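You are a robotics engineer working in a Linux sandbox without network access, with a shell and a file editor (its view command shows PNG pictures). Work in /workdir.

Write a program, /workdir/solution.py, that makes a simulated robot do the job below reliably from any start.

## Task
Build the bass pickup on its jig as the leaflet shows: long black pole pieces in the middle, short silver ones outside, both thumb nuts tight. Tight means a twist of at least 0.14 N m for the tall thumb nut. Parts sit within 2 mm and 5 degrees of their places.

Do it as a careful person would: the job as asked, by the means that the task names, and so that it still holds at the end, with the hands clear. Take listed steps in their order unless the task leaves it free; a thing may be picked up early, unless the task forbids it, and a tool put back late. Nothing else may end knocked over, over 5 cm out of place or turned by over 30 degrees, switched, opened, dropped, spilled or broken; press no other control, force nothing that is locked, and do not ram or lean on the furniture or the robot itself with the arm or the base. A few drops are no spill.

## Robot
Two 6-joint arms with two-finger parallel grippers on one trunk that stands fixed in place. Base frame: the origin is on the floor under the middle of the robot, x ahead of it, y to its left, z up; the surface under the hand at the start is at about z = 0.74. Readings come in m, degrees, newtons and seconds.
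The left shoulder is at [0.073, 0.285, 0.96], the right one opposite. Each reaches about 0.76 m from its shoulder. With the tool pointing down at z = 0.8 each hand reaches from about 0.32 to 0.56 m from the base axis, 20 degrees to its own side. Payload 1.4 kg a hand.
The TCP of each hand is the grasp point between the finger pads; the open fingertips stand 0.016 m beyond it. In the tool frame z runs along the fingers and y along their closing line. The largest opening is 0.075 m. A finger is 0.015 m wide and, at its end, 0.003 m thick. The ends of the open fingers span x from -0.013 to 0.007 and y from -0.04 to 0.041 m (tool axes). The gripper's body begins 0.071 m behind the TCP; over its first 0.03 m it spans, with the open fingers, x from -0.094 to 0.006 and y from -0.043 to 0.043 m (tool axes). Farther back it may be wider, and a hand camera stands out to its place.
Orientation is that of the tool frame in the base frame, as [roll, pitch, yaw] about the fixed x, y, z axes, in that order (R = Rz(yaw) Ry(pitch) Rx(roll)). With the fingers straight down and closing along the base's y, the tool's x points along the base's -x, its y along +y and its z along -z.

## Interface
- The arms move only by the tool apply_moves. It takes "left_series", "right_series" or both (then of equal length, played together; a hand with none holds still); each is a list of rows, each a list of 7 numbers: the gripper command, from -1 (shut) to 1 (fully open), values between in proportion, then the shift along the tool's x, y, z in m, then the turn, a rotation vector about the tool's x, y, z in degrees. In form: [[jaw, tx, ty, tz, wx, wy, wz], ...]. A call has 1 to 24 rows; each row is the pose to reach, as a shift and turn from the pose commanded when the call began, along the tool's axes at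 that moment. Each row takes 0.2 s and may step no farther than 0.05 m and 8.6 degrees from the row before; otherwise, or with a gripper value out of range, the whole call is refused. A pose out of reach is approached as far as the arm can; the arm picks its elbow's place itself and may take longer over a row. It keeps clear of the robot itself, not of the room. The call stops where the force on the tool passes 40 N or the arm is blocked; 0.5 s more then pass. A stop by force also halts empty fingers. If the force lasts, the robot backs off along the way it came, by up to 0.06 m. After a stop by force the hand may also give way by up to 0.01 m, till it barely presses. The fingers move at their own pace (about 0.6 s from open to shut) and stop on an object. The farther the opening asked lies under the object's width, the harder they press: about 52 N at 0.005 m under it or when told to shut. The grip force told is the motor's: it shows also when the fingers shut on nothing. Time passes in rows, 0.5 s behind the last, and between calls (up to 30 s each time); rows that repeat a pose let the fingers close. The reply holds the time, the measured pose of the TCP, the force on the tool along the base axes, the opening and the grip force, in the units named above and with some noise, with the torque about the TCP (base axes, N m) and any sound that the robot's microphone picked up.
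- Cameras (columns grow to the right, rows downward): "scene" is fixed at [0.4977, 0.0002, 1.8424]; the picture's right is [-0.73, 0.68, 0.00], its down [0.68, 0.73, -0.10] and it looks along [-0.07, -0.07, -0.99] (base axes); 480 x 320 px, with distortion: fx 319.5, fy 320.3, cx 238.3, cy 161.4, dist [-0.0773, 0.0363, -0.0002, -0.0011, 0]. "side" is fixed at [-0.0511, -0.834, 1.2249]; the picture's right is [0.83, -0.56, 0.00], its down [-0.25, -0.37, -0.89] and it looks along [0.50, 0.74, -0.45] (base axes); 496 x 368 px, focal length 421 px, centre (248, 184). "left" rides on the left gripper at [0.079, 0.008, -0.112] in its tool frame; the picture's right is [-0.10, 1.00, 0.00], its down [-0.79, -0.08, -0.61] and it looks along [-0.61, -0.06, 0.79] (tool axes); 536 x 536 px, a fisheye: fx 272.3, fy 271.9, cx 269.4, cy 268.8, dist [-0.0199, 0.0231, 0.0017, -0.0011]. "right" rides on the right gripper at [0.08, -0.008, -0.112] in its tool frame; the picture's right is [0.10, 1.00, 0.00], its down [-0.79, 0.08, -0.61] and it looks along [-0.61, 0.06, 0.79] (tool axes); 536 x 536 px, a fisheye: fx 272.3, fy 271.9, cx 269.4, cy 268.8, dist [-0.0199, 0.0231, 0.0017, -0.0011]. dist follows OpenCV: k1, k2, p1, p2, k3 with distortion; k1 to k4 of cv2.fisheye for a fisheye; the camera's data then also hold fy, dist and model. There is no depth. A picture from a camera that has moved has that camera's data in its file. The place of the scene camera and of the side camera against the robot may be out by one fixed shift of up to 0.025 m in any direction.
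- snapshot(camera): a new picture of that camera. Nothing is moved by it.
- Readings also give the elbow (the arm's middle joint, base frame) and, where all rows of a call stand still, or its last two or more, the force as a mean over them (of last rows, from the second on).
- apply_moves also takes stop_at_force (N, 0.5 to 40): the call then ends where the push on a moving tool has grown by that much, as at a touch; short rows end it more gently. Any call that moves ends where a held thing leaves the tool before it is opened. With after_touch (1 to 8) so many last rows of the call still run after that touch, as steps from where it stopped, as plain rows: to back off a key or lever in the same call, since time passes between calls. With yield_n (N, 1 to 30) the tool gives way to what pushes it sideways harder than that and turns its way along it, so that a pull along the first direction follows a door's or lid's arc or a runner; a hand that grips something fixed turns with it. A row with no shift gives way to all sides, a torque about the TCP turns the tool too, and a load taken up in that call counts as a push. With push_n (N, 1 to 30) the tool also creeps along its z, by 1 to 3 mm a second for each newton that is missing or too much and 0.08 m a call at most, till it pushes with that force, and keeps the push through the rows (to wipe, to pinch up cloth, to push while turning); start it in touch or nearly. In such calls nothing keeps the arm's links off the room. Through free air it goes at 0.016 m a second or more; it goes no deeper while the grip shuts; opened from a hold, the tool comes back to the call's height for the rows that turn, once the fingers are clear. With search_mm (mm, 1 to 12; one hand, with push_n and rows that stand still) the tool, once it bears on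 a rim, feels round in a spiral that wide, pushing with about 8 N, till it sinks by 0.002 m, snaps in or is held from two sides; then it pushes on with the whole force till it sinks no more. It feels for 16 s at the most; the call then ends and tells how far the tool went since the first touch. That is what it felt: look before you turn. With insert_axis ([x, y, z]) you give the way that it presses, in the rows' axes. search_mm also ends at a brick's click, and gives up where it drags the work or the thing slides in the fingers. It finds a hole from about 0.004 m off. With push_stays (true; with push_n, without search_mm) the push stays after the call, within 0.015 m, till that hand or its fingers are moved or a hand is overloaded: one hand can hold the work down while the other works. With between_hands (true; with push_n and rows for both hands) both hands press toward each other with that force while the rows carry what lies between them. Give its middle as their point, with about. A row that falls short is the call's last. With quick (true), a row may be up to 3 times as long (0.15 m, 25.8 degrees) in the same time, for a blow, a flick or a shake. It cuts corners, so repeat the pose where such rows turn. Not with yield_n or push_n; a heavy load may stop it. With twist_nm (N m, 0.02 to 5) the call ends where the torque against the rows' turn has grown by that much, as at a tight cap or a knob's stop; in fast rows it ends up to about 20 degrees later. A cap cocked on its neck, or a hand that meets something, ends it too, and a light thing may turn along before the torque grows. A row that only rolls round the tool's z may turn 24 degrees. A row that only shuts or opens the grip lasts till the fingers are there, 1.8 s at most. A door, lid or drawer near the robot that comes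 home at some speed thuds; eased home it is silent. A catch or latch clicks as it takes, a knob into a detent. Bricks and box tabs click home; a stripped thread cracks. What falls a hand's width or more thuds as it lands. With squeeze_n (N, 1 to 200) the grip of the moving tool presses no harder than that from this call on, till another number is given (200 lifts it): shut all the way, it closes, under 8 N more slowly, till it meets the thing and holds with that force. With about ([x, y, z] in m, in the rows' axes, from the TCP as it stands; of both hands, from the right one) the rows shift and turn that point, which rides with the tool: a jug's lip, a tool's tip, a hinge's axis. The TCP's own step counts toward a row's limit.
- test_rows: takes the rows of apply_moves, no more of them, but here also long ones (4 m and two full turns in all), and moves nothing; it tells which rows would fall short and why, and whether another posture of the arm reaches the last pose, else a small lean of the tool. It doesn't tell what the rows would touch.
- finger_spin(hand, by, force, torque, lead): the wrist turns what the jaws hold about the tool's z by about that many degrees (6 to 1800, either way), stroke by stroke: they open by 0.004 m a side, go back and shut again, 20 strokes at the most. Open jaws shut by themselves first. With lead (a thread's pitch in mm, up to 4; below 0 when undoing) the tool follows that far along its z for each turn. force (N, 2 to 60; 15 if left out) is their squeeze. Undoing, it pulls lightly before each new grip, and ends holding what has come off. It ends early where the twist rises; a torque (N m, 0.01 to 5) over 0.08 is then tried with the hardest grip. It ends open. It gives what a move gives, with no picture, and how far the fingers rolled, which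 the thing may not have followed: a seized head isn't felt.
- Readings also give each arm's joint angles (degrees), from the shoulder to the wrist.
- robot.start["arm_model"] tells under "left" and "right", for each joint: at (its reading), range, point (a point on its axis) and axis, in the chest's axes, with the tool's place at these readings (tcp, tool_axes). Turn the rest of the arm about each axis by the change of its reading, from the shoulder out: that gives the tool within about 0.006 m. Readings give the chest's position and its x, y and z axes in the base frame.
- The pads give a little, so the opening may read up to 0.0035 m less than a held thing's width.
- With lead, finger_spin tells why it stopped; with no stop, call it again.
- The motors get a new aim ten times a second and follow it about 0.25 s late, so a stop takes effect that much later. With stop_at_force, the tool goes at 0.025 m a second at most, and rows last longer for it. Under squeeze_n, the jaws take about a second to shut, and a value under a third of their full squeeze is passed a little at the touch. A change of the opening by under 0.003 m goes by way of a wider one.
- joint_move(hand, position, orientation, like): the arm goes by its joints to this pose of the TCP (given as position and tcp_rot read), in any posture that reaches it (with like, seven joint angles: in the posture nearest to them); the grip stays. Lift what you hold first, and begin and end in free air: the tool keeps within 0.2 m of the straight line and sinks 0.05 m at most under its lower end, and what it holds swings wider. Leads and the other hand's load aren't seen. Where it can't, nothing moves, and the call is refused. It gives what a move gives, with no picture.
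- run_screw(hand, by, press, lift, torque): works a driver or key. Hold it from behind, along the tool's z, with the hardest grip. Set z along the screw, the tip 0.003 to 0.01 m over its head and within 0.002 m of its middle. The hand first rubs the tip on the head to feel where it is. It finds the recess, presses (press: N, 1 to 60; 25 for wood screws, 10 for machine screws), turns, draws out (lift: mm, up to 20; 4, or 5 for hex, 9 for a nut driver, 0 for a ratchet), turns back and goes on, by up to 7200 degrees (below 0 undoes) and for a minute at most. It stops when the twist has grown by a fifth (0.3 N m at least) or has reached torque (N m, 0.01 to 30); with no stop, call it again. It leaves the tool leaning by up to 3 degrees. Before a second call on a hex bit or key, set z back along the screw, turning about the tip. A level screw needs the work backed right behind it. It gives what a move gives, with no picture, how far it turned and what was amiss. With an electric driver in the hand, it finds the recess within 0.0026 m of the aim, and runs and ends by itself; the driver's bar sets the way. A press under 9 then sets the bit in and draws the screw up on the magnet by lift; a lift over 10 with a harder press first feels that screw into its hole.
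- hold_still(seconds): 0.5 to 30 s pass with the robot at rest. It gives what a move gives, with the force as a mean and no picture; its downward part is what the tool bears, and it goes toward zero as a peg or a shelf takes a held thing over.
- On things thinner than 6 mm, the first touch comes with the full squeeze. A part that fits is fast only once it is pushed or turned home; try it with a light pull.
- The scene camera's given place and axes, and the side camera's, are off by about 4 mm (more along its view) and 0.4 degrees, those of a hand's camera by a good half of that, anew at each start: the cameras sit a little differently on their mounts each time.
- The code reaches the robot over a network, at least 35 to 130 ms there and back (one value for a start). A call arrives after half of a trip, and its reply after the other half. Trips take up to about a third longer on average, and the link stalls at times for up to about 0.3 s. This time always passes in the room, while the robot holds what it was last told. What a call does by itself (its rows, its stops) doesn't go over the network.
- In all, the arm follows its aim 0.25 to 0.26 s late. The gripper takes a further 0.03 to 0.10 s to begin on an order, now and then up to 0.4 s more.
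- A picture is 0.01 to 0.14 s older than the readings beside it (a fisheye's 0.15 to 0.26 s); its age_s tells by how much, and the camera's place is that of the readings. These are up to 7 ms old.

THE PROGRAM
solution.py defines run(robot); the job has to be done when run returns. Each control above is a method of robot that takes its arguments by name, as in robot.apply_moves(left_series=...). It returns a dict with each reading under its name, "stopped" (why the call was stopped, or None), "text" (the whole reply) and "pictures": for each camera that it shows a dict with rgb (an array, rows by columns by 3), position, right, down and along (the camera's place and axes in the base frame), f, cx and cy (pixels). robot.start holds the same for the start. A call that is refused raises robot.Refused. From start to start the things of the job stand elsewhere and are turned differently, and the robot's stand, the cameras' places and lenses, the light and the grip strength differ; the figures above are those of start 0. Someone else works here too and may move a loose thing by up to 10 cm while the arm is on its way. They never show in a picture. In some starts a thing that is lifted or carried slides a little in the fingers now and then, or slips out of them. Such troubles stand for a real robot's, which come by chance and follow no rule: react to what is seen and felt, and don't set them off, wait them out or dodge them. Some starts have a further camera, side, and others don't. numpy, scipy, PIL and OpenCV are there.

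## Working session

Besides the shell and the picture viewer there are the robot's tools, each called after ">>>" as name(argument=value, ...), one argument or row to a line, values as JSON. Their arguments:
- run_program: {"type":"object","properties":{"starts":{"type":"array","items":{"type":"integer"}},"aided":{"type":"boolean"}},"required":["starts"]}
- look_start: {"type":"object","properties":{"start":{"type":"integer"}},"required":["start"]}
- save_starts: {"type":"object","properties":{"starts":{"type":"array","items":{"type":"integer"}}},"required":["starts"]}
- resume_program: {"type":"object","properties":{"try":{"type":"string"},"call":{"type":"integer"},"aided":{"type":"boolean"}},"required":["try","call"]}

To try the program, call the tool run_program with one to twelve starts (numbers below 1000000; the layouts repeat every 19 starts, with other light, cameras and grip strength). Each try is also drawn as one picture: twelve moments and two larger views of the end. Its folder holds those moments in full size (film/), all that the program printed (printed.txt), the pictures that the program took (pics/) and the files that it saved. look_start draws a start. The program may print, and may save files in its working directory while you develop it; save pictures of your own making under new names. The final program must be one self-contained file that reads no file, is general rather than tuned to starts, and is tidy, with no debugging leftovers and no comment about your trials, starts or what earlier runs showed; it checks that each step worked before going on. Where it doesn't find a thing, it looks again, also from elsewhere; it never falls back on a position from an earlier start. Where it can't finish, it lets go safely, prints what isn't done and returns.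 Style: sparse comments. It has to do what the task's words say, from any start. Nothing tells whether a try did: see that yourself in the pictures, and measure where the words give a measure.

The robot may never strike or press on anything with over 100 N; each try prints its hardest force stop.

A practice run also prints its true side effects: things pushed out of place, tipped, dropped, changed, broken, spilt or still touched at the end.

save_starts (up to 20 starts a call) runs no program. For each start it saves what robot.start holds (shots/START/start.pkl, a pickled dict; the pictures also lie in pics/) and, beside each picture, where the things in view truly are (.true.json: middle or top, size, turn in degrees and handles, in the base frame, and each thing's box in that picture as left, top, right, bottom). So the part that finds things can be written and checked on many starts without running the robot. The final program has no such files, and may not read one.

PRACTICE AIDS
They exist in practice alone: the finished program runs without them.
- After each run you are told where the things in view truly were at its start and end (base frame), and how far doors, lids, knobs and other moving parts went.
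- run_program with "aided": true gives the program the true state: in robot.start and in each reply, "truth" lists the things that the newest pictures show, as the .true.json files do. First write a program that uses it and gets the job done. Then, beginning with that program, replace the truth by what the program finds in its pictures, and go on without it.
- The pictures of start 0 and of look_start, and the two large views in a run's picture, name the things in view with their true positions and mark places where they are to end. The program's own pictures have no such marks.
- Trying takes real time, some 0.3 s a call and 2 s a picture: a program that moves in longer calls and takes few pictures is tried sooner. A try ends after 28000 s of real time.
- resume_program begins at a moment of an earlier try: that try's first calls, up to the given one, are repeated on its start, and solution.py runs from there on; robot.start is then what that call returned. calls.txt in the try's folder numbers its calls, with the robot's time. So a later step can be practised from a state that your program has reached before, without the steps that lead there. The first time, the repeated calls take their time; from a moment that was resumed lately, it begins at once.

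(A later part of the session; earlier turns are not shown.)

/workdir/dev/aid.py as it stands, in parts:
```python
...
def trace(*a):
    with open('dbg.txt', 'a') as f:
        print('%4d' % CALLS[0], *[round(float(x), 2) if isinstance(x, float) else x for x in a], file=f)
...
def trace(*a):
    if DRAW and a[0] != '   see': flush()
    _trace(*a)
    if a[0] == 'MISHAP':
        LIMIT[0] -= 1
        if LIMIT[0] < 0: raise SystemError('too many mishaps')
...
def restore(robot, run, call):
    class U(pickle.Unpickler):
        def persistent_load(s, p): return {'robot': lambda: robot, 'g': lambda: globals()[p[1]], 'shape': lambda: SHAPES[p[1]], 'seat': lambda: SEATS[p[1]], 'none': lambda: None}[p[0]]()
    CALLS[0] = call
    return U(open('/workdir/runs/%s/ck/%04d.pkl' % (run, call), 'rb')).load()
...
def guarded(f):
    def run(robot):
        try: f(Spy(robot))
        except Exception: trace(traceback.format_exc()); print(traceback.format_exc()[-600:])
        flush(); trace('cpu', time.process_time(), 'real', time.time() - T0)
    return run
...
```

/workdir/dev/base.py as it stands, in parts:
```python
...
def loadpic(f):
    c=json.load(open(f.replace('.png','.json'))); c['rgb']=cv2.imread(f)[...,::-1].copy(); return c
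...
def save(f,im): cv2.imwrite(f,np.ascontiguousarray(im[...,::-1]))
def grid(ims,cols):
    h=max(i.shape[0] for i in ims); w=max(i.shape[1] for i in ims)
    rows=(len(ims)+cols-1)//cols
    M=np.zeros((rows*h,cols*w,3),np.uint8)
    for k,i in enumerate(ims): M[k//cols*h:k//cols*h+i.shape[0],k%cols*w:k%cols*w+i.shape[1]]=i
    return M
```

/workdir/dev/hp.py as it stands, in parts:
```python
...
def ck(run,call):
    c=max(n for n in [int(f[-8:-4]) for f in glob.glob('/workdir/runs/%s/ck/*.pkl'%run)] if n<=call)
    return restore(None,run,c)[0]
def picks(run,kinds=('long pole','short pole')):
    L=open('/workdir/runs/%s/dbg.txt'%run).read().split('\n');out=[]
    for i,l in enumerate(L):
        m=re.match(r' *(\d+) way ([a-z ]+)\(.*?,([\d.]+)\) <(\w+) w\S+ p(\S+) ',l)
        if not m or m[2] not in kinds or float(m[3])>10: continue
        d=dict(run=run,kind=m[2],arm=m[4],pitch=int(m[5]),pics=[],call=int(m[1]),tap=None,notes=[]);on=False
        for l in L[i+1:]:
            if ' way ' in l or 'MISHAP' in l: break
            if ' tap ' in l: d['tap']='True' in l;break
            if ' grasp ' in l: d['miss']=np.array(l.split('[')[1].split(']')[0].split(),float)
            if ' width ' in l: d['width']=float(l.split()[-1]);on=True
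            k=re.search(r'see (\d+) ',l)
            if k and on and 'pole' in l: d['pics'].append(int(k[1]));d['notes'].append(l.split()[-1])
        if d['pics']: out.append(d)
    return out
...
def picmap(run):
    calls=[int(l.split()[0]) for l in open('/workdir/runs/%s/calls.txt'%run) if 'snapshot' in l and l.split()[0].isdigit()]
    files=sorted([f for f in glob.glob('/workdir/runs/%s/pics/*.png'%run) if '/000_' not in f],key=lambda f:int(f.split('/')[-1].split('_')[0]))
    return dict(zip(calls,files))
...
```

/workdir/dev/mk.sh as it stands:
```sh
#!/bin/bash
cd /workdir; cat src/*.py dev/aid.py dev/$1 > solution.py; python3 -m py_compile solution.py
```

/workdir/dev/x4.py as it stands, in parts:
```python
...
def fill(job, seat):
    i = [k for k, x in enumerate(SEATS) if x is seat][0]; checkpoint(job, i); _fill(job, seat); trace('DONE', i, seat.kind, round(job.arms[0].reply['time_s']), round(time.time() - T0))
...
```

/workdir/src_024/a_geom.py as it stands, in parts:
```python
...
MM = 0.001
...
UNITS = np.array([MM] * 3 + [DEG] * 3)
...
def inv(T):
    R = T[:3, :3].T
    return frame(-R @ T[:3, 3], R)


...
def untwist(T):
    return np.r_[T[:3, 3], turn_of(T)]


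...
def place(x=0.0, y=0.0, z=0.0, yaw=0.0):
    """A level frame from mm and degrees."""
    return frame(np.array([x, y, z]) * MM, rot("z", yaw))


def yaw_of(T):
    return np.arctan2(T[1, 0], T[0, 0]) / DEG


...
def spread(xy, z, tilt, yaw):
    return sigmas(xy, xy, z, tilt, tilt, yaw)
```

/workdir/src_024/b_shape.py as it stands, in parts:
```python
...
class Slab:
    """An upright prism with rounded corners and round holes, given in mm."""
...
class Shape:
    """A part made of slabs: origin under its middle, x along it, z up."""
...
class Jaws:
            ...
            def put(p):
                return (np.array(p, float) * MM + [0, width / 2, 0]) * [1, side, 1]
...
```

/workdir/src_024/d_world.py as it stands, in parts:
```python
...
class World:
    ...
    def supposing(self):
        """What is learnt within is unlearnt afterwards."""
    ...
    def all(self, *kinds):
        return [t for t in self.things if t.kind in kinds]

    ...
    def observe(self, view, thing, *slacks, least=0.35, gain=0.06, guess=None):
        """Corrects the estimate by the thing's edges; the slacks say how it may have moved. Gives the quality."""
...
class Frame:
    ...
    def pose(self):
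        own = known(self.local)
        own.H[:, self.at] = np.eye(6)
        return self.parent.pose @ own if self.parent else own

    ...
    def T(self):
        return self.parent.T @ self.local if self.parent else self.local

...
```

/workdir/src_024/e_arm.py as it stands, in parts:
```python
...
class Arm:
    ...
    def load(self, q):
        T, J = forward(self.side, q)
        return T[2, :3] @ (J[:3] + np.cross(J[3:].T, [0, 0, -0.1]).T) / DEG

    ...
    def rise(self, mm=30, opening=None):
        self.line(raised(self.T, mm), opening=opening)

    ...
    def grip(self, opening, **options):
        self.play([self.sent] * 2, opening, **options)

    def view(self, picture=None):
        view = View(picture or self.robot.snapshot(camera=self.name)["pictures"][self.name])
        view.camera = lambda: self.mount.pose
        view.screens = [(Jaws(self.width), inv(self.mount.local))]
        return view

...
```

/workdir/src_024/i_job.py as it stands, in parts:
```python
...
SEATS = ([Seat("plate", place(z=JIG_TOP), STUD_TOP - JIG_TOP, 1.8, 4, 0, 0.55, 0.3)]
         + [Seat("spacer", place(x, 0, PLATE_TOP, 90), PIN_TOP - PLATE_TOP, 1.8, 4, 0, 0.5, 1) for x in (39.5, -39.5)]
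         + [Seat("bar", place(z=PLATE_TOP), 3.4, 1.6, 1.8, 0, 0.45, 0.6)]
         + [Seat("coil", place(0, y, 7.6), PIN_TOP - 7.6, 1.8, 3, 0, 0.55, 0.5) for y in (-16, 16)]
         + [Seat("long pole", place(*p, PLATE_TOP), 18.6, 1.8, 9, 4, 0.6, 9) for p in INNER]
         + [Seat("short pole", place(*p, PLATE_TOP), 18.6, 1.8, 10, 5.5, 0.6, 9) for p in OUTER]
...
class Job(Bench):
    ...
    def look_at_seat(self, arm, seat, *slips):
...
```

View /workdir/v/a.png

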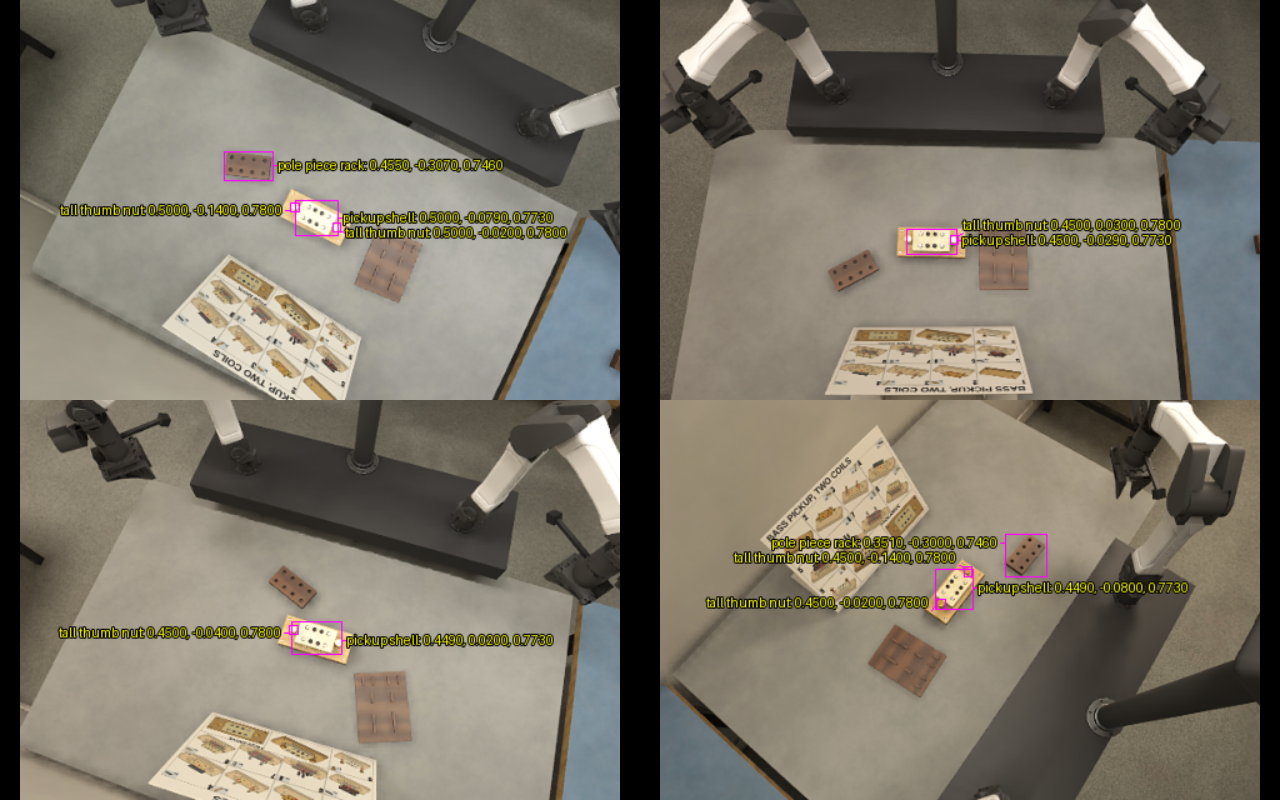

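```bash
cd /workdir/dev; python3 - <<'E'
import json,glob
for f in glob.glob('/workdir/shots/3/pics/*scene*.true.json')[:1]:
    d=json.load(open(f))
    for t in (d if isinstance(d,list) else d.get('things',d)): print(str(t)[:230])
E
for s in 107 110; do awk '/ way bar/{on=1} on&&/ see | way |DONE/{print substr($0,1,130)} /DONE 4/{on=0}' ../runs/024_start$s/dbg.txt | tail -22; done
```

```text
{'name': 'pickup base plate', 'centre': [0.433, 0.447, 0.749], 'size': [0.137, 0.059, 0.019], 'yaw': 55.0, 'tilt': 0, 'foot_top_z': [0.74, 0.759], 'box': [82, 147, 108, 173]}
{'name': 'ferrite bar', 'centre': [0.566, 0.537, 0.743], 'size': [0.069, 0.021, 0.006], 'yaw': -127.0, 'tilt': 0, 'foot_top_z': [0.74, 0.746], 'box': [76, 111, 93, 130]}
{'name': 'maple spacer', 'centre': [0.537, 0.405, 0.757], 'size': [0.008, 0.048, 0.006], 'yaw': -2.0, 'tilt': 0, 'foot_top_z': [0.754, 0.76], 'box': [111, 130, 126, 136]}
{'name': 'pickup coil', 'centre': [0.416, 0.12, 0.746], 'size': [0.09, 0.021, 0.013], 'yaw': -8.0, 'tilt': 0, 'foot_top_z': [0.74, 0.753], 'box': [190, 172, 204, 200]}
{'name': 'maple spacer', 'centre': [0.535, 0.34, 0.757], 'size': [0.008, 0.048, 0.006], 'yaw': -2.0, 'tilt': 0, 'foot_top_z': [0.754, 0.76]}
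{'name': 'pickup coil', 'centre': [0.662, 0.195, 0.746], 'size': [0.09, 0.021, 0.013], 'yaw': 62.0, 'tilt': 0, 'foot_top_z': [0.74, 0.753], 'box': [179, 102, 201, 121]}
{'name': 'short pole piece', 'centre': [0.425, -0.005, 0.757], 'size': [0.01, 0.01, 0.025], 'yaw': -70.0, 'tilt': 0, 'foot_top_z': [0.745, 0.77]}
{'name': 'long pole piece', 'centre': [0.435, -0.033, 0.759], 'size': [0.01, 0.01, 0.028], 'yaw': -70.0, 'tilt': 0, 'foot_top_z': [0.745, 0.773]}
{'name': 'long pole piece', 'centre': [0.456, -0.089, 0.759], 'size': [0.01, 0.01, 0.028], 'yaw': -70.0, 'tilt': 0, 'foot_top_z': [0.745, 0.773]}
{'name': 'short pole piece', 'centre': [0.446, -0.061, 0.757], 'size': [0.01, 0.01, 0.025], 'yaw': -70.0, 'tilt': 0, 'foot_top_z': [0.745, 0.77]}
{'name': 'short pole piece', 'centre': [0.467, -0.021, 0.757], 'size': [0.01, 0.01, 0.025], 'yaw': -70.0, 'tilt': 0, 'foot_top_z': [0.745, 0.77]}
{'name': 'long pole piece', 'centre': [0.457, 0.007, 0.759], 'size': [0.01, 0.01, 0.028], 'yaw': -70.0, 'tilt': 0, 'foot_top_z': [0.745, 0.773]}
{'name': 'long pole piece', 'centre': [0.477, -0.049, 0.759], 'size': [0.01, 0.01, 0.028], 'yaw': -70.0, 'tilt': 0, 'foot_top_z': [0.745, 0.773]}
{'name': 'short pole piece', 'centre': [0.488, -0.078, 0.757], 'size': [0.01, 0.01, 0.025], 'yaw': -70.0, 'tilt': 0, 'foot_top_z': [0.745, 0.77]}
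{'name': 'pickup shell', 'centre': [0.641, 0.03, 0.751], 'size': [0.137, 0.059, 0.022], 'yaw': 93.0, 'tilt': 0, 'foot_top_z': [0.74, 0.762], 'box': [217, 113, 258, 136]}
{'name': 'tall thumb nut', 'centre': [0.509, -0.225, 0.754], 'size': [0.02, 0.02, 0.029], 'yaw': -174.0, 'tilt': 0, 'foot_top_z': [0.74, 0.769], 'box': [307, 172, 315, 180]}
 159    see 159 l jig:0.62(0.8,0.1) plate:0.58(0.3,0.1) spacer:0.62(0.1,0.0) spacer:0.00(0.0,0.0) bar:0.57(0.1,0.1)
 161    see 161 l jig:0.63(0.1,0.1) plate:0.59(0.3,0.1) spacer:0.66(0.2,0.0) spacer:0.00(0.0,0.0) bar:0.58(0.0,0.0)
 163    see 163 l jig:0.62(0.3,0.1) plate:0.61(0.3,0.1) spacer:0.64(0.2,0.0) spacer:0.00(0.0,0.0) bar:0.61(0.0,0.0)
 165    see 165 l jig:0.62(0.4,0.0) plate:0.55(0.1,0.1) spacer:0.59(0.0,0.0) spacer:0.70(0.2,0.0) bar:0.42(0.0,0.0)
 169    see 169 l jig:0.57(0.6,0.0) plate:0.59(0.4,0.0) spacer:0.64(0.2,0.0) spacer:0.69(1.4,0.0) bar:0.63(1.0,0.2) bar:0.77(2.9,0
 169    see 169 l bar:0.57(0.6,0.1)
 169 DONE 3 bar 271 693
 170 way coil(314,29,0.4,79,0.2) <right w21@0 p20 y0 o35 c0.2> <right w21@0 p20 y0 o35 c0.6> False
 176    see 174 r coil:0.59(2.4,0.0)
 179    see 176 r coil:0.60(1.4,0.2)
 182    see 179 r coil:0.56(0.1,0.1)
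 182    see 182 r coil:0.54(0.6,0.1)
 188    see 185 r coil:0.49(0.3,0.2)
 190    see 188 r jig:0.65(1.6,0.2) plate:0.45(0.3,0.1) spacer:0.55(0.9,0.0) spacer:0.70(0.3,0.1) coil:0.50(0.1,0.1)
 190    see 190 r jig:0.65(0.2,0.1) plate:0.46(0.3,0.0) spacer:0.45(0.3,0.0) spacer:0.63(0.1,0.0) coil:0.49(0.0,0.0)
 192    see 192 r jig:0.65(0.2,0.0) plate:0.49(0.2,0.0) spacer:0.49(1.0,0.0) spacer:0.66(0.2,0.1) coil:0.51(0.0,0.0)
 194    see 194 r jig:0.62(0.6,0.2) plate:0.50(0.2,0.0) spacer:0.46(1.0,0.0) spacer:0.61(0.2,0.1) coil:0.49(0.0,0.0)
 196    see 196 r jig:0.64(0.5,0.1) plate:0.52(0.2,0.0) spacer:0.52(0.5,0.0) spacer:0.65(0.2,0.0) coil:0.51(0.0,0.0)
 198    see 198 r jig:0.61(0.6,0.1) plate:0.49(0.3,0.0) spacer:0.38(0.6,0.0) spacer:0.53(0.5,0.0) coil:0.48(0.0,0.0)
 202    see 202 r jig:0.63(1.2,0.1) plate:0.43(0.2,0.0) spacer:0.57(1.1,0.0) spacer:0.61(0.6,0.1) coil:0.54(0.4,0.1) coil:0.57(1.3
 202    see 202 r coil:0.53(0.3,0.1)
 202 DONE 4 coil 279 771
 155    see 155 l jig:0.60(0.5,0.2) plate:0.57(0.2,0.1) spacer:0.77(0.1,0.0) spacer:0.00(0.0,0.0) bar:0.71(0.1,0.0)
 157    see 157 l jig:0.62(0.2,0.1) plate:0.53(0.1,0.1) spacer:0.74(0.3,0.0) spacer:0.00(0.0,0.0) bar:0.68(0.0,0.0)
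 159    see 159 l jig:0.62(0.4,0.1) plate:0.59(0.3,0.0) spacer:0.75(0.2,0.0) spacer:0.49(0.3,0.0) bar:0.62(0.0,0.0)
 163    see 163 l jig:0.65(1.0,0.1) plate:0.53(0.2,0.0) spacer:0.71(0.1,0.0) spacer:0.62(0.2,0.0) bar:0.52(0.5,0.2) bar:0.66(2.8,4
 163    see 163 l bar:0.53(0.5,0.2)
 163 DONE 3 bar 256 667
 164 way coil(383,211,0.2,33,0.1) <left w21@0 p15 y0 o35 c0.1> <left w21@0 p15 y180 o35 c0.6> False
 169    see 167 l coil:0.62(0.4,0.1)
 172    see 169 l coil:0.64(0.5,0.1)
 174    see 172 l coil:0.65(1.6,0.2)
 174    see 174 l coil:0.70(1.8,0.3)
 180    see 177 l coil:0.64(0.1,0.3)
 182    see 180 l jig:0.68(1.1,0.1) plate:0.55(0.2,0.0) spacer:0.73(0.1,0.0) spacer:0.62(0.3,0.0) coil:0.70(0.0,0.0)
 182    see 182 l jig:0.61(0.4,0.1) plate:0.63(0.2,0.0) spacer:0.76(0.2,0.0) spacer:0.67(0.3,0.0) coil:0.71(0.0,0.0)
 184    see 184 l jig:0.60(0.4,0.0) plate:0.57(0.1,0.0) spacer:0.67(0.2,0.0) spacer:0.67(0.3,0.0) coil:0.70(0.0,0.0)
 186    see 186 l jig:0.56(0.3,0.1) plate:0.57(0.1,0.0) spacer:0.71(0.2,0.0) spacer:0.62(0.6,0.0) coil:0.71(0.0,0.0)
 188    see 188 l jig:0.59(0.5,0.1) plate:0.58(0.1,0.0) spacer:0.67(0.2,0.0) spacer:0.60(0.5,0.0) coil:0.71(0.0,0.0)
 190    see 190 l jig:0.63(0.8,0.1) plate:0.58(0.1,0.0) spacer:0.65(0.1,0.0) spacer:0.61(0.2,0.0) coil:0.69(0.0,0.0)
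 192    see 192 l jig:0.61(0.9,0.1) plate:0.62(0.2,0.0) spacer:0.69(0.1,0.0) spacer:0.71(0.2,0.0) coil:0.71(0.0,0.0)
 196    see 196 l jig:0.59(0.6,0.1) plate:0.62(0.2,0.0) spacer:0.68(0.4,0.0) spacer:0.53(0.1,0.0) coil:0.66(0.3,0.2) coil:0.68(1.2
 196    see 196 l coil:0.66(0.2,0.2)
 196 DONE 4 coil 302 752
```

```bash
cd /workdir/dev; python3 ov2.py 107:163,165,169,188 110:157,159,163,180 -r 024 -b 190,140,350,300 -z 2.4 -c 4 -n
```

```text
(no output)
```

View /workdir/v/a.png

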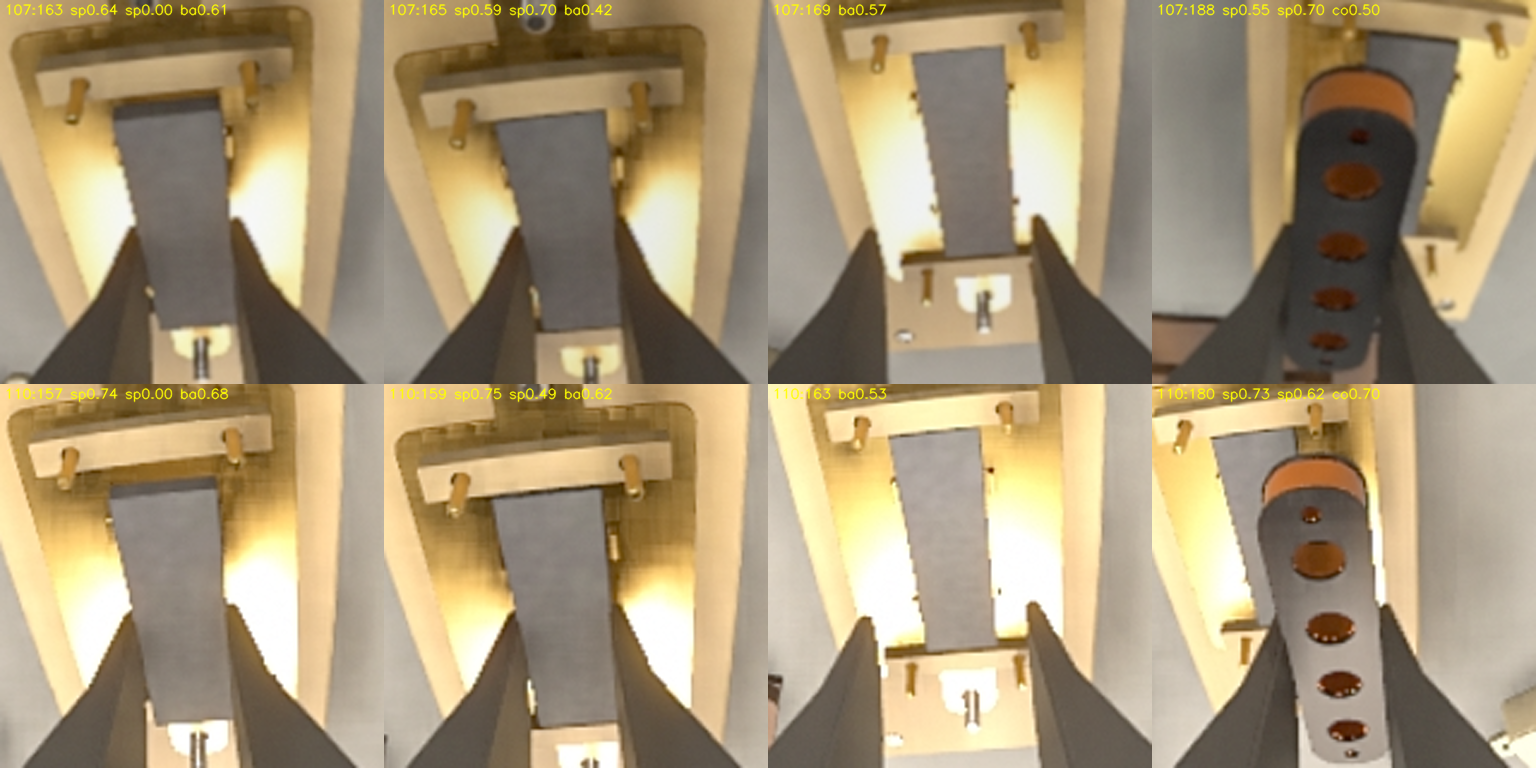

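```bash
cd /workdir/dev; cat hp.py; cat > p17.py <<'E'
from rv import *
import re
for s in (95,97,99,101,103,105,106,107,108,110,112,113):
    run='024_start%d'%s;L=open('/workdir/runs/%s/dbg.txt'%run).read().split('\n')
    c=int([l for l in L if 'DONE 3 ' in l][0].split()[0]);way=[l for l in L if ' way bar' in l][-1];low=[l for l in L if ' lowered' in l and int(l.split()[0])<c][-1]
    like=float(re.findall(r' y(-?\d+) ',way)[1]);pitch=re.findall(r' p(-?\d+) ',way)[1]
    job=ck(run,c);pm=picmap(run);arm=[a for a in job.arms if a.name in pm[c].split('/')[-1]][0]
    v=arm.view(loadpic(pm[c]));w=job.world;bar=w.all('bar')[0];plate=w.all('plate')[0];goal=SEATS[3].T@place(yaw=like)
    bar.put(plate.pose@goal,spread(1.5,.05,.05,1),plate);q=w.observe(v,bar)
    f=lambda T,g:(untwist(inv(g)@T)/UNITS).round(1)[[0,1,5]]
    J=job.jig.T@SEATS[0].T
    print(s,arm.name[0],'p',pitch,'plate yaw',round(yaw_of(plate.T)),'like',like,'q%.2f'%q,'bar/plate',f(bar.T,plate.T@goal),'room',((bar.T[:2,3]-J[:2,3])/MM).round(1),'plate room',((plate.T[:2,3]-J[:2,3])/MM).round(1),low[13:])
E
python3 p17.py
```

```text
# data set of held poles from a run
from rep import *
import re
from base import loadpic,grid,save
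def ck(run,call):
    c=max(n for n in [int(f[-8:-4]) for f in glob.glob('/workdir/runs/%s/ck/*.pkl'%run)] if n<=call)
    return restore(None,run,c)[0]
def picks(run,kinds=('long pole','short pole')):
    L=open('/workdir/runs/%s/dbg.txt'%run).read().split('\n');out=[]
    for i,l in enumerate(L):
        m=re.match(r' *(\d+) way ([a-z ]+)\(.*?,([\d.]+)\) <(\w+) w\S+ p(\S+) ',l)
        if not m or m[2] not in kinds or float(m[3])>10: continue
        d=dict(run=run,kind=m[2],arm=m[4],pitch=int(m[5]),pics=[],call=int(m[1]),tap=None,notes=[]);on=False
        for l in L[i+1:]:
            if ' way ' in l or 'MISHAP' in l: break
            if ' tap ' in l: d['tap']='True' in l;break
            if ' grasp ' in l: d['miss']=np.array(l.split('[')[1].split(']')[0].split(),float)
            if ' width ' in l: d['width']=float(l.split()[-1]);on=True
            k=re.search(r'see (\d+) ',l)
            if k and on and 'pole' in l: d['pics'].append(int(k[1]));d['notes'].append(l.split()[-1])
        if d['pics']: out.append(d)
    return out
def setup(d):
    job=ck(d['run'],d['call']);arm=[a for a in job.arms if a.name==d['arm']][0];arm.width=d['width']*MM
    hold=[h for h in holds(d['kind']) if abs(np.arcsin(-h.G[2,0])/DEG-d['pitch'])<1][0]
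    x=d['miss']*UNITS;R=hold.G[:3,:3];A=np.array([[1,0,0],[0,1,0],[0,0,1.]])
    G=frame(hold.G[:3,3]-x[:3]*[1,0,1],turn(-x[3:]*[0,1,0])@R)
    return arm,hold,inv(G)
import functools
@functools.cache
def picmap(run):
    calls=[int(l.split()[0]) for l in open('/workdir/runs/%s/calls.txt'%run) if 'snapshot' in l and l.split()[0].isdigit()]
    files=sorted([f for f in glob.glob('/workdir/runs/%s/pics/*.png'%run) if '/000_' not in f],key=lambda f:int(f.split('/')[-1].split('_')[0]))
    return dict(zip(calls,files))
def picture(d,arm,c): return arm.view(loadpic(picmap(d['run'])[c]))
RUNS=['023_start%d'%s for s in (1,3,4,5,7,9,10,11,12,14,16)]
def crop(v,ms,text,k=7,box=None):
    uv=v.lens(apply(ms[0].pose,ms[0].outline.p));c=(uv.min(0)+uv.max(0))/2;x0,y0=int(c[0])-22,int(c[1])-32
    im=cv2.resize((255*(v.rgb[y0:y0+64,x0:x0+44]/255)**.6).astype(np.uint8),None,fx=k,fy=k,interpolation=cv2.INTER_CUBIC)
    for m,col in zip(ms,((0,255,0),(0,200,255))):
        for (u,vv),w in zip(v.lens(apply(m.pose,m.outline.p)),getattr(m.outline,'weight',np.zeros(999))):
            cv2.circle(im,(int(((u-x0+.5)*k-.5)*16),int(((vv-y0+.5)*k-.5)*16)),14,col if w>.3 else (255,0,0),-1,cv2.LINE_AA,4)
    cv2.putText(im,text,(4,14),0,.45,(255,255,0),1,cv2.LINE_AA);return im
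95 r p 35 plate yaw -90 like 180.0 q0.63 bar/plate [-1.5  0.3  0.2] room [-0.3 -1.2] plate room [0.  0.3] [ 0.23  0.18 -0.   -0.27  0.39  0.11]
97 r p 25 plate yaw 90 like 0.0 q0.66 bar/plate [-0.9  0.4  0.1] room [ 0.  -1.2] plate room [ 0.4 -0.3] [ 0.84  0.99 -1.24 -0.23  0.18  0.15]
99 r p 10 plate yaw -90 like 180.0 q0.61 bar/plate [-1.1  0.4  0. ] room [-0.1 -1.1] plate room [ 0.3 -0. ] [-1.07 -0.09  0.77  0.26  0.07 -0.06]
101 l p 5 plate yaw 90 like 180.0 q0.60 bar/plate [-0.3 -0.4 -0.1] room [-1.   0.6] plate room [-0.6  0.3] [-0.71 -0.54 -0.42 -0.34  0.03  0.04]
103 l p 40 plate yaw 90 like 180.0 q0.58 bar/plate [-1.3  0.4 -0. ] room [0.3 1.2] plate room [-0.1 -0.1] [ 0.08  0.55  0.05 -0.16 -0.65 -0.04]
105 l p 25 plate yaw 90 like 180.0 q0.62 bar/plate [-1.3  0.7 -0.3] room [0.8 1.8] plate room [0.1 0.5] [-0.22  0.35 -1.26 -0.25 -0.35  0.2 ]
106 l p 25 plate yaw 90 like 180.0 q0.57 bar/plate [-1.   0.3 -0.3] room [0.3 1.4] plate room [0.  0.4] [ 2.02 -0.43 -0.96 -0.1  -0.   -0.27]
107 l p 15 plate yaw 90 like 180.0 q0.65 bar/plate [-1.4  0.6  0.2] room [0.8 2. ] plate room [0.2 0.6] [-0.6  -0.08 -0.85 -0.22 -0.21  0.26]
108 l p -15 plate yaw 90 like 0.0 q0.66 bar/plate [-1.2 -0.6 -0.1] room [ 0.8 -1.1] plate room [0.2 0.1] [-0.47 -0.77 -0.22 -0.26 -0.2  -0.  ]
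110 l p 10 plate yaw 90 like 180.0 q0.62 bar/plate [-1.5 -0.5  0.1] room [-0.6  2.2] plate room [-0.1  0.7] [-0.02 -0.8  -1.8  -0.22  0.01  0.05]
112 r p 25 plate yaw -90 like 180.0 q0.68 bar/plate [-1.3 -0.2 -0. ] room [ 0.1 -1. ] plate room [-0.1  0.4] [-1.68 -0.65  0.62  0.08 -0.24 -0.36]
113 r p 10 plate yaw 90 like 0.0 q0.68 bar/plate [-1.   0.6 -0.1] room [-0.9 -0.6] plate room [-0.4  0.4] [-0.1   0.86 -0.38  0.13  0.18 -0.06]
```

```bash
cd /workdir/dev; cat > p18.py <<'E'
from rv import *
import re
rows={}
for s in (95,97,99,101,103,105,106,107,108,110,112,113):
    run='024_start%d'%s;L=open('/workdir/runs/%s/dbg.txt'%run).read().split('\n')
    c=int([l for l in L if 'DONE 3 ' in l][0].split()[0]);i=[k for k,l in enumerate(L) if ' way bar' in l][-1];way=L[i]
    taps=[l for l in L[i:] if ' tap ' in l and int(l.split()[0])<c]
    like=float(re.findall(r' y(-?\d+) ',way)[1])
    job=ck(run,c);pm=picmap(run);arm=[a for a in job.arms if a.name in pm[c].split('/')[-1]][0]
    v=arm.view(loadpic(pm[c]));w=job.world;bar=w.all('bar')[0];plate=w.all('plate')[0];goal=SEATS[3].T@place(yaw=like)
    f=lambda T,g:(untwist(inv(g)@T)/UNITS)
    for size in ((69,21,6),(68.5,20.6,6),(68,20.6,6),(68.5,20.3,6),(69,20.6,6),(69,21,5.6)):
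        bar.shape=Shape([Slab(size[0],size[1],0,0,size[2])],1.2);r=[]
        for cov in (spread(1.5,.05,.05,1),spread(2.5,2,.3,1)):
            with w.supposing():
                bar.put(plate.pose@goal@place(-1),cov,plate);q=w.observe(v,bar);r+=[q,*f(bar.T,plate.T@goal)[[0,2]]]
        rows.setdefault(size,[]).append(r)
    print(s,len(taps),np.array(rows[(69,21,6)][-1]))
for k,r in rows.items(): print(k,np.mean(r,0),np.std(r,0))
E
python3 p18.py
```

```text
95 1 [ 0.6319 -1.5426 -0.0045  0.549  -1.9498  0.7482]
97 1 [ 0.6633 -0.9621 -0.0012  0.5785 -0.9867  0.1184]
99 1 [ 0.6155 -1.2026 -0.0015  0.5148 -1.4492  1.2377]
101 1 [ 0.7022 -1.3473  0.0016  0.5676 -1.5251  0.373 ]
103 1 [ 0.5729 -1.3556 -0.0107  0.5783 -0.1793 -0.7434]
105 1 [ 0.6221 -1.3321 -0.0082  0.5574 -0.7348 -0.6416]
106 1 [ 0.5685 -0.9879 -0.007   0.6854  0.2412 -1.5977]
107 1 [ 0.6597 -1.4142 -0.0064  0.7168  0.0907 -1.5372]
108 1 [ 0.6585 -1.2557  0.0008  0.6648 -1.2971  0.2387]
110 1 [ 0.627  -1.4982 -0.0019  0.6388  0.2514 -1.6533]
112 1 [ 0.6796 -1.3468 -0.0007  0.5854  0.9398 -0.3656]
113 1 [ 0.6767 -1.0193  0.0006  0.5735 -1.5502  1.5848]
(69, 21, 6) [ 0.6398 -1.272  -0.0032  0.6009 -0.6791 -0.1865] [0.0396 0.1853 0.0038 0.0586 0.8821 1.0465]
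(68.5, 20.6, 6) [ 0.649  -1.4922  0.0032  0.627  -2.1961  1.8105] [0.0454 0.1817 0.0021 0.0417 0.7542 1.1156]
(68, 20.6, 6) [ 0.6342 -1.5914  0.003   0.6489 -2.3394  1.5077] [0.043  0.6354 0.0015 0.0606 0.8241 0.6643]
(68.5, 20.3, 6) [ 0.5551 -1.4982  0.0057  0.6682 -3.3417  3.4186] [0.0683 0.182  0.0012 0.0308 0.6772 1.0929]
(69, 20.6, 6) [ 0.6604 -1.2911  0.0022  0.6478 -2.2952  2.1716] [0.0455 0.1856 0.0025 0.038  0.495  0.9751]
(69, 21, 5.6) [ 0.6458 -0.7997 -0.0019  0.6434 -0.352  -0.1152] [0.0341 0.5137 0.0026 0.0658 1.0702 1.0001]
```

```bash
cd /workdir/dev; python3 ov2.py 107:163,165 110:157,159 -r 024 -b 215,145,325,295 -z 4.4 -c 4
```

```text
(no output)
```

View /workdir/v/a.png

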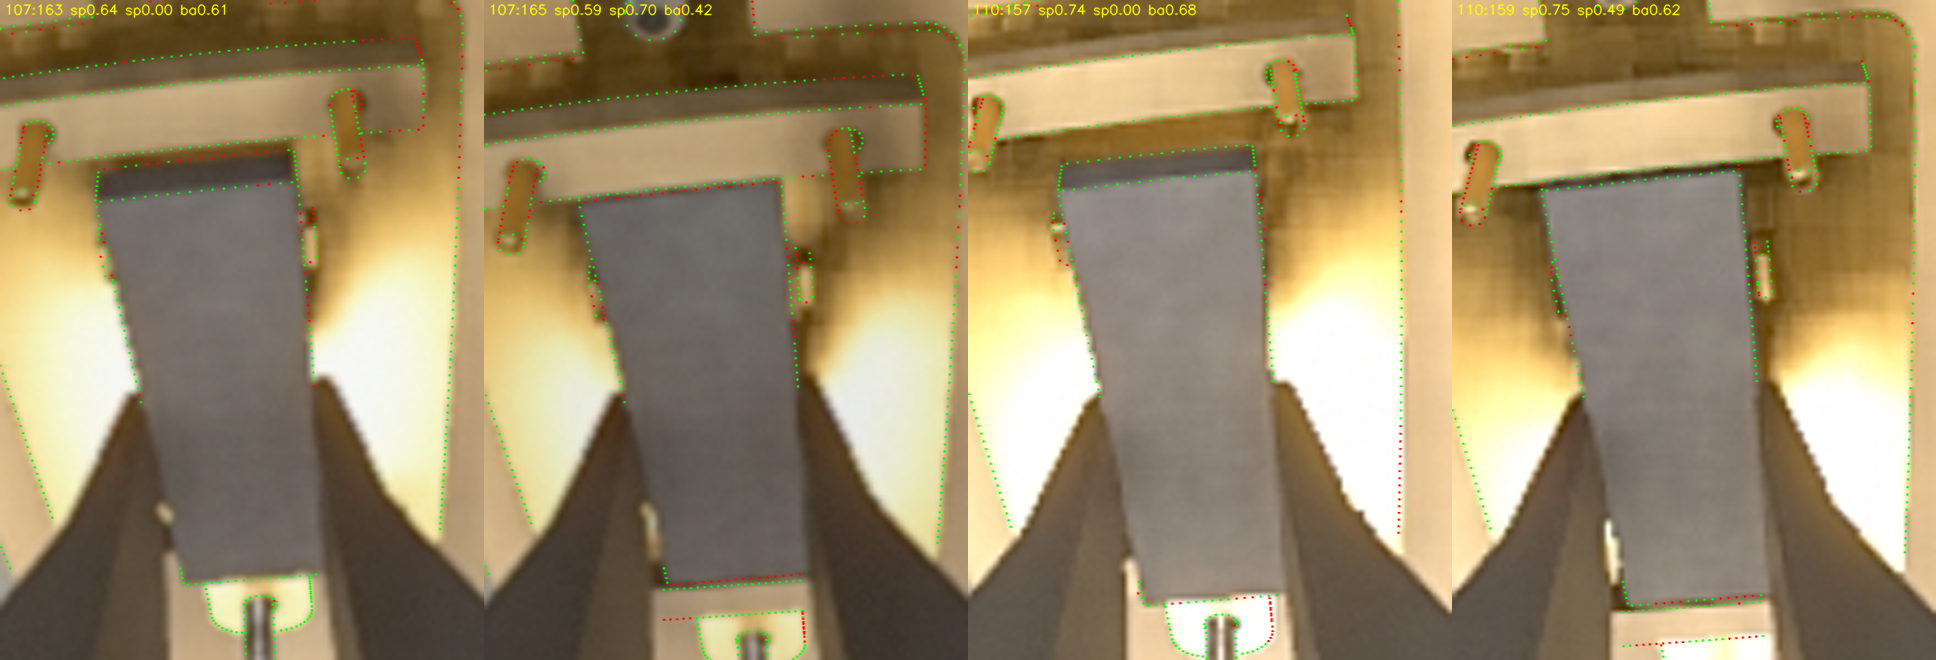

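```bash
cd /workdir/dev; ls x*.py; cat x5.py 2>/dev/null | head -20; grep -E "checkpoint|DONE" ../runs/024_start110/dbg.txt | head -9; cat > x6.py <<'E'
def measure(job, arm, tag):
    w = job.world; bar = w.all('bar')[0]; plate = w.all('plate')[0]
    v = job.look_at_seat(arm, SEATS[3]); tr = [t['centre'] for t in LAST['truth'] or [] if 'bar' in t['name']]
    goal = SEATS[3].T @ place(yaw=180 * (abs(yaw_of(inv(plate.T) @ bar.T)) > 90))
    own = untwist(inv(plate.T @ goal) @ bar.T) / UNITS
    with w.supposing():
        bar.put(plate.pose @ goal, spread(1.5, .05, .05, 1), plate); q = w.observe(v, bar)
        trace('MEASURE', tag, own, 'fit', q, (untwist(inv(plate.T @ goal) @ bar.T) / UNITS)[:2], 'truth', tr, 'force', arm.reply[arm.name + '_force'])
_lower = Job.lower
def lower(job, arm, seat, goal):
    measure(job, arm, 'tapped'); r = _lower(job, arm, seat, goal); measure(job, arm, 'lowered'); return r
def release(job, arm, opening):
    thing = arm.held
    arm.grip(opening)
    thing.put(thing.pose, spread(0.5, 0.5, 0.5, 0.5)); arm.held = None
    measure(job, arm, 'opened')
    arm.rise()
    measure(job, arm, 'risen')
    return thing
Job.lower, Job.release = lower, release
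def main(robot):
    job, i = restore(robot, '024_start110', 130)
    job.fill(SEATS[3])
run = guarded(main)
E
```

```text
x1.py
x2.py
x3.py
x4.py
x5.py
x6.py
@guarded
def run(robot):
    job = Job(robot); QUIET[0] = True
    arm = job.arms[0]
    job.park(job.arms[1])
    def jm(c):
        T = forward(arm.side, c)[0]; t = arm.reply['time_s']
        try:
            r = robot.joint_move(hand=arm.name, position=[float(v) for v in T[:3, 3]], orientation=[float(v) for v in Rotation.from_matrix(T[:3, :3]).as_euler('xyz', degrees=True)])
            arm.take(r); arm.sent = c.copy(); LAST['dt'] = r['time_s'] - t
        except robot.Refused as e: trace('refused', e)
    def am(n, **k):
        def f(c):
            t = arm.reply['time_s']; arm.send(np.linspace(arm.sent, c, n + 1)[1:].tolist() + [c], **k); LAST['dt'] = arm.reply['time_s'] - t
        return f
    for r, pitch in ((0.5, 10),):
        T = frame((0.06 + r * np.cos(.4), 0.3 - r * np.sin(.4), 0.83), downward(-23, pitch)); arm.go(raised(T, 40), T)
        for name, f, j, step in (('am1', am(1), 3, .25), ('am1', am(1), 3, .05), ('am1', am(1), 3, .01), ('am6', am(6), 3, .25), ('quick', am(1, quick=True), 3, .25), ('force', am(1, stop_at_force=39), 3, .25),
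                                 ('am1', am(1), 0, .1), ('am1', am(1), 1, .25), ('am1', am(1), 2, .25), ('am12', am(12), 1, 1.7),
                                 ('jm', jm, 3, .25), ('jm', jm, 1, 1.7), ('jm', jm, 3, 1), ('jm', jm, 0, .2)):
  31 checkpoint
  62 DONE 0 plate 134 434
  62 checkpoint
  95 DONE 1 spacer 173 511
  95 checkpoint
 125 DONE 2 spacer 212 589
 125 checkpoint
 163 DONE 3 bar 256 667
 163 checkpoint
```

```bash
cd /workdir/dev; sed -i "s/'024_start110', 130/'024_start110', 125/" x6.py; ./mk.sh x6.py
```

```text
(no output)
```

>>> resume_program(
  try="024_start110",
  call=125,
  aided=true,
)

```text
start 110: the program ran to its end; ended at 251 s after 36 calls; force stops 0; side effects: none; picture: runs/025_start110/film.png
truly, at the start (base frame, m): pickup base plate middle [0.569, 0.419, 0.749], turned -125.0 degrees; ferrite bar middle [0.311, 0.045, 0.743], turned 129.0 degrees; maple spacer middle [0.492, 0.238, 0.757], turned 20.0 degrees; pickup coil middle [0.382, 0.21, 0.746], turned 33.0 degrees; maple spacer middle [0.514, 0.177, 0.757], turned 20.0 degrees; pickup coil middle [0.424, 0.391, 0.746], turned 124.0 degrees; short pole piece middle [0.33, -0.041, 0.757], turned -112.0 degrees; long pole piece middle [0.318, -0.069, 0.759], turned -112.0 degrees; long pole piece middle [0.295, -0.124, 0.759], turned -112.0 degrees; short pole piece middle [0.307, -0.097, 0.757], turned -112.0 degrees; short pole piece middle [0.35, -0.082, 0.757], turned -112.0 degrees; long pole piece middle [0.361, -0.054, 0.759], turned -112.0 degrees; long pole piece middle [0.338, -0.11, 0.759], turned -112.0 degrees; short pole piece middle [0.306, -0.165, 0.745], turned -20.0 degrees; pickup shell middle [0.585, -0.098, 0.751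], turned -146.0 degrees; tall thumb nut middle [0.474, -0.314, 0.754], turned 66.0 degrees
truly, at the end (base frame, m): pickup base plate middle [0.45, 0.021, 0.769], turned 90.0 degrees; ferrite bar middle [0.45, 0.021, 0.765], turned 90.0 degrees; maple spacer middle [0.45, 0.06, 0.765], turned 90.0 degrees; pickup coil middle [0.382, 0.21, 0.746], turned 33.0 degrees; maple spacer middle [0.45, -0.019, 0.765], turned 90.0 degrees; pickup coil middle [0.424, 0.391, 0.746], turned 124.0 degrees; short pole piece middle [0.33, -0.041, 0.757], turned -112.0 degrees; long pole piece middle [0.318, -0.069, 0.759], turned -112.0 degrees; long pole piece middle [0.295, -0.124, 0.759], turned -112.0 degrees; short pole piece middle [0.307, -0.097, 0.757], turned -112.0 degrees; short pole piece middle [0.35, -0.082, 0.757], turned -112.0 degrees; long pole piece middle [0.361, -0.054, 0.759], turned -112.0 degrees; long pole piece middle [0.338, -0.11, 0.759], turned -112.0 degrees; short pole piece middle [0.306, -0.165, 0.745], turned -20.0 degrees; pickup shell middle [0.585, -0.098, 0.751], turned -146.0 degrees; tall thumb nut middle [0.474, -0.314, 0.754], turned 66.0 degrees
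```

```bash
cd /workdir/dev; grep -E "MEASURE| tap |lowered|sits" ../runs/025_start110/dbg.txt | cut -c1-220
```

```text
 153 tap [-0.17 -0.48 -3.33  0.36  0.93  0.1 ] True
 154 MEASURE tapped [-0.12 -0.48 -0.    0.41  0.9   0.1 ] fit 0.68 [ 0.21 -0.58] truth [[0.449, 0.021, 0.765]] force [-1.2, 1.6, 0.8]
 155 lowered [ 0.73 -0.4  -0.39 -0.07  0.04 -0.32]
 156 MEASURE lowered [ 0.38 -0.09 -0.66 -0.05  0.02 -0.24] fit 0.55 [-0.08 -0.1 ] truth [[0.45, 0.021, 0.765]] force [-1.2, 0.9, 0.6]
 158 MEASURE opened [ 0.38 -0.26 -0.64 -0.1   0.02 -0.14] fit 0.55 [-0.02 -0.17] truth [[0.45, 0.021, 0.765]] force [0.5, 0.2, 0.1]
 160 MEASURE risen [ 0.38 -0.25 -0.65 -0.09  0.03 -0.13] fit 0.61 [ 0.01 -0.14] truth [[0.45, 0.021, 0.765]] force [1.0, -1.0, -0.1]
 161 sits bar [0.63 0.69] [ 0.48 -0.54 -1.87] [ 0.7   0.12 -1.44]
```

```bash
cd /workdir/dev; head -3 ../runs/025_start110/calls.txt; tail -12 ../runs/025_start110/calls.txt; ls ../runs/025_start110/pics | grep png | tail -8; python3 - <<'E'
import cv2,glob,numpy as np
from base import grid,save
fs=sorted(glob.glob('/workdir/runs/025_start110/pics/*left.png'))[-6:]
from hp import picmap
fs+= [picmap('024_start%d'%s)[c] for s,c in ((110,163),(107,169),(95,164),(97,211),(105,155),(113,153))]
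ims=[cv2.resize((255*(cv2.imread(f)[130:290,215:325,::-1]/255)**.8).astype(np.uint8),None,fx=3,fy=3,interpolation=cv2.INTER_CUBIC) for f in fs]
save('../v/a.png',grid(ims,6))
E
```

```text
1 4.0 s apply_moves
2 7.3 s apply_moves
3 11.2 s apply_moves
150 240.9 s apply_moves
151 241.1 s snapshot
152 243.3 s apply_moves
153 243.4 s snapshot
154 244.0 s snapshot
155 245.9 s apply_moves
156 246.0 s snapshot
157 247.7 s apply_moves
158 247.9 s snapshot
159 249.9 s apply_moves
160 250.1 s snapshot
161 250.6 s snapshot
175_left.png
177_left.png
180_left.png
181_left.png
183_left.png
185_left.png
187_left.png
188_left.png
```

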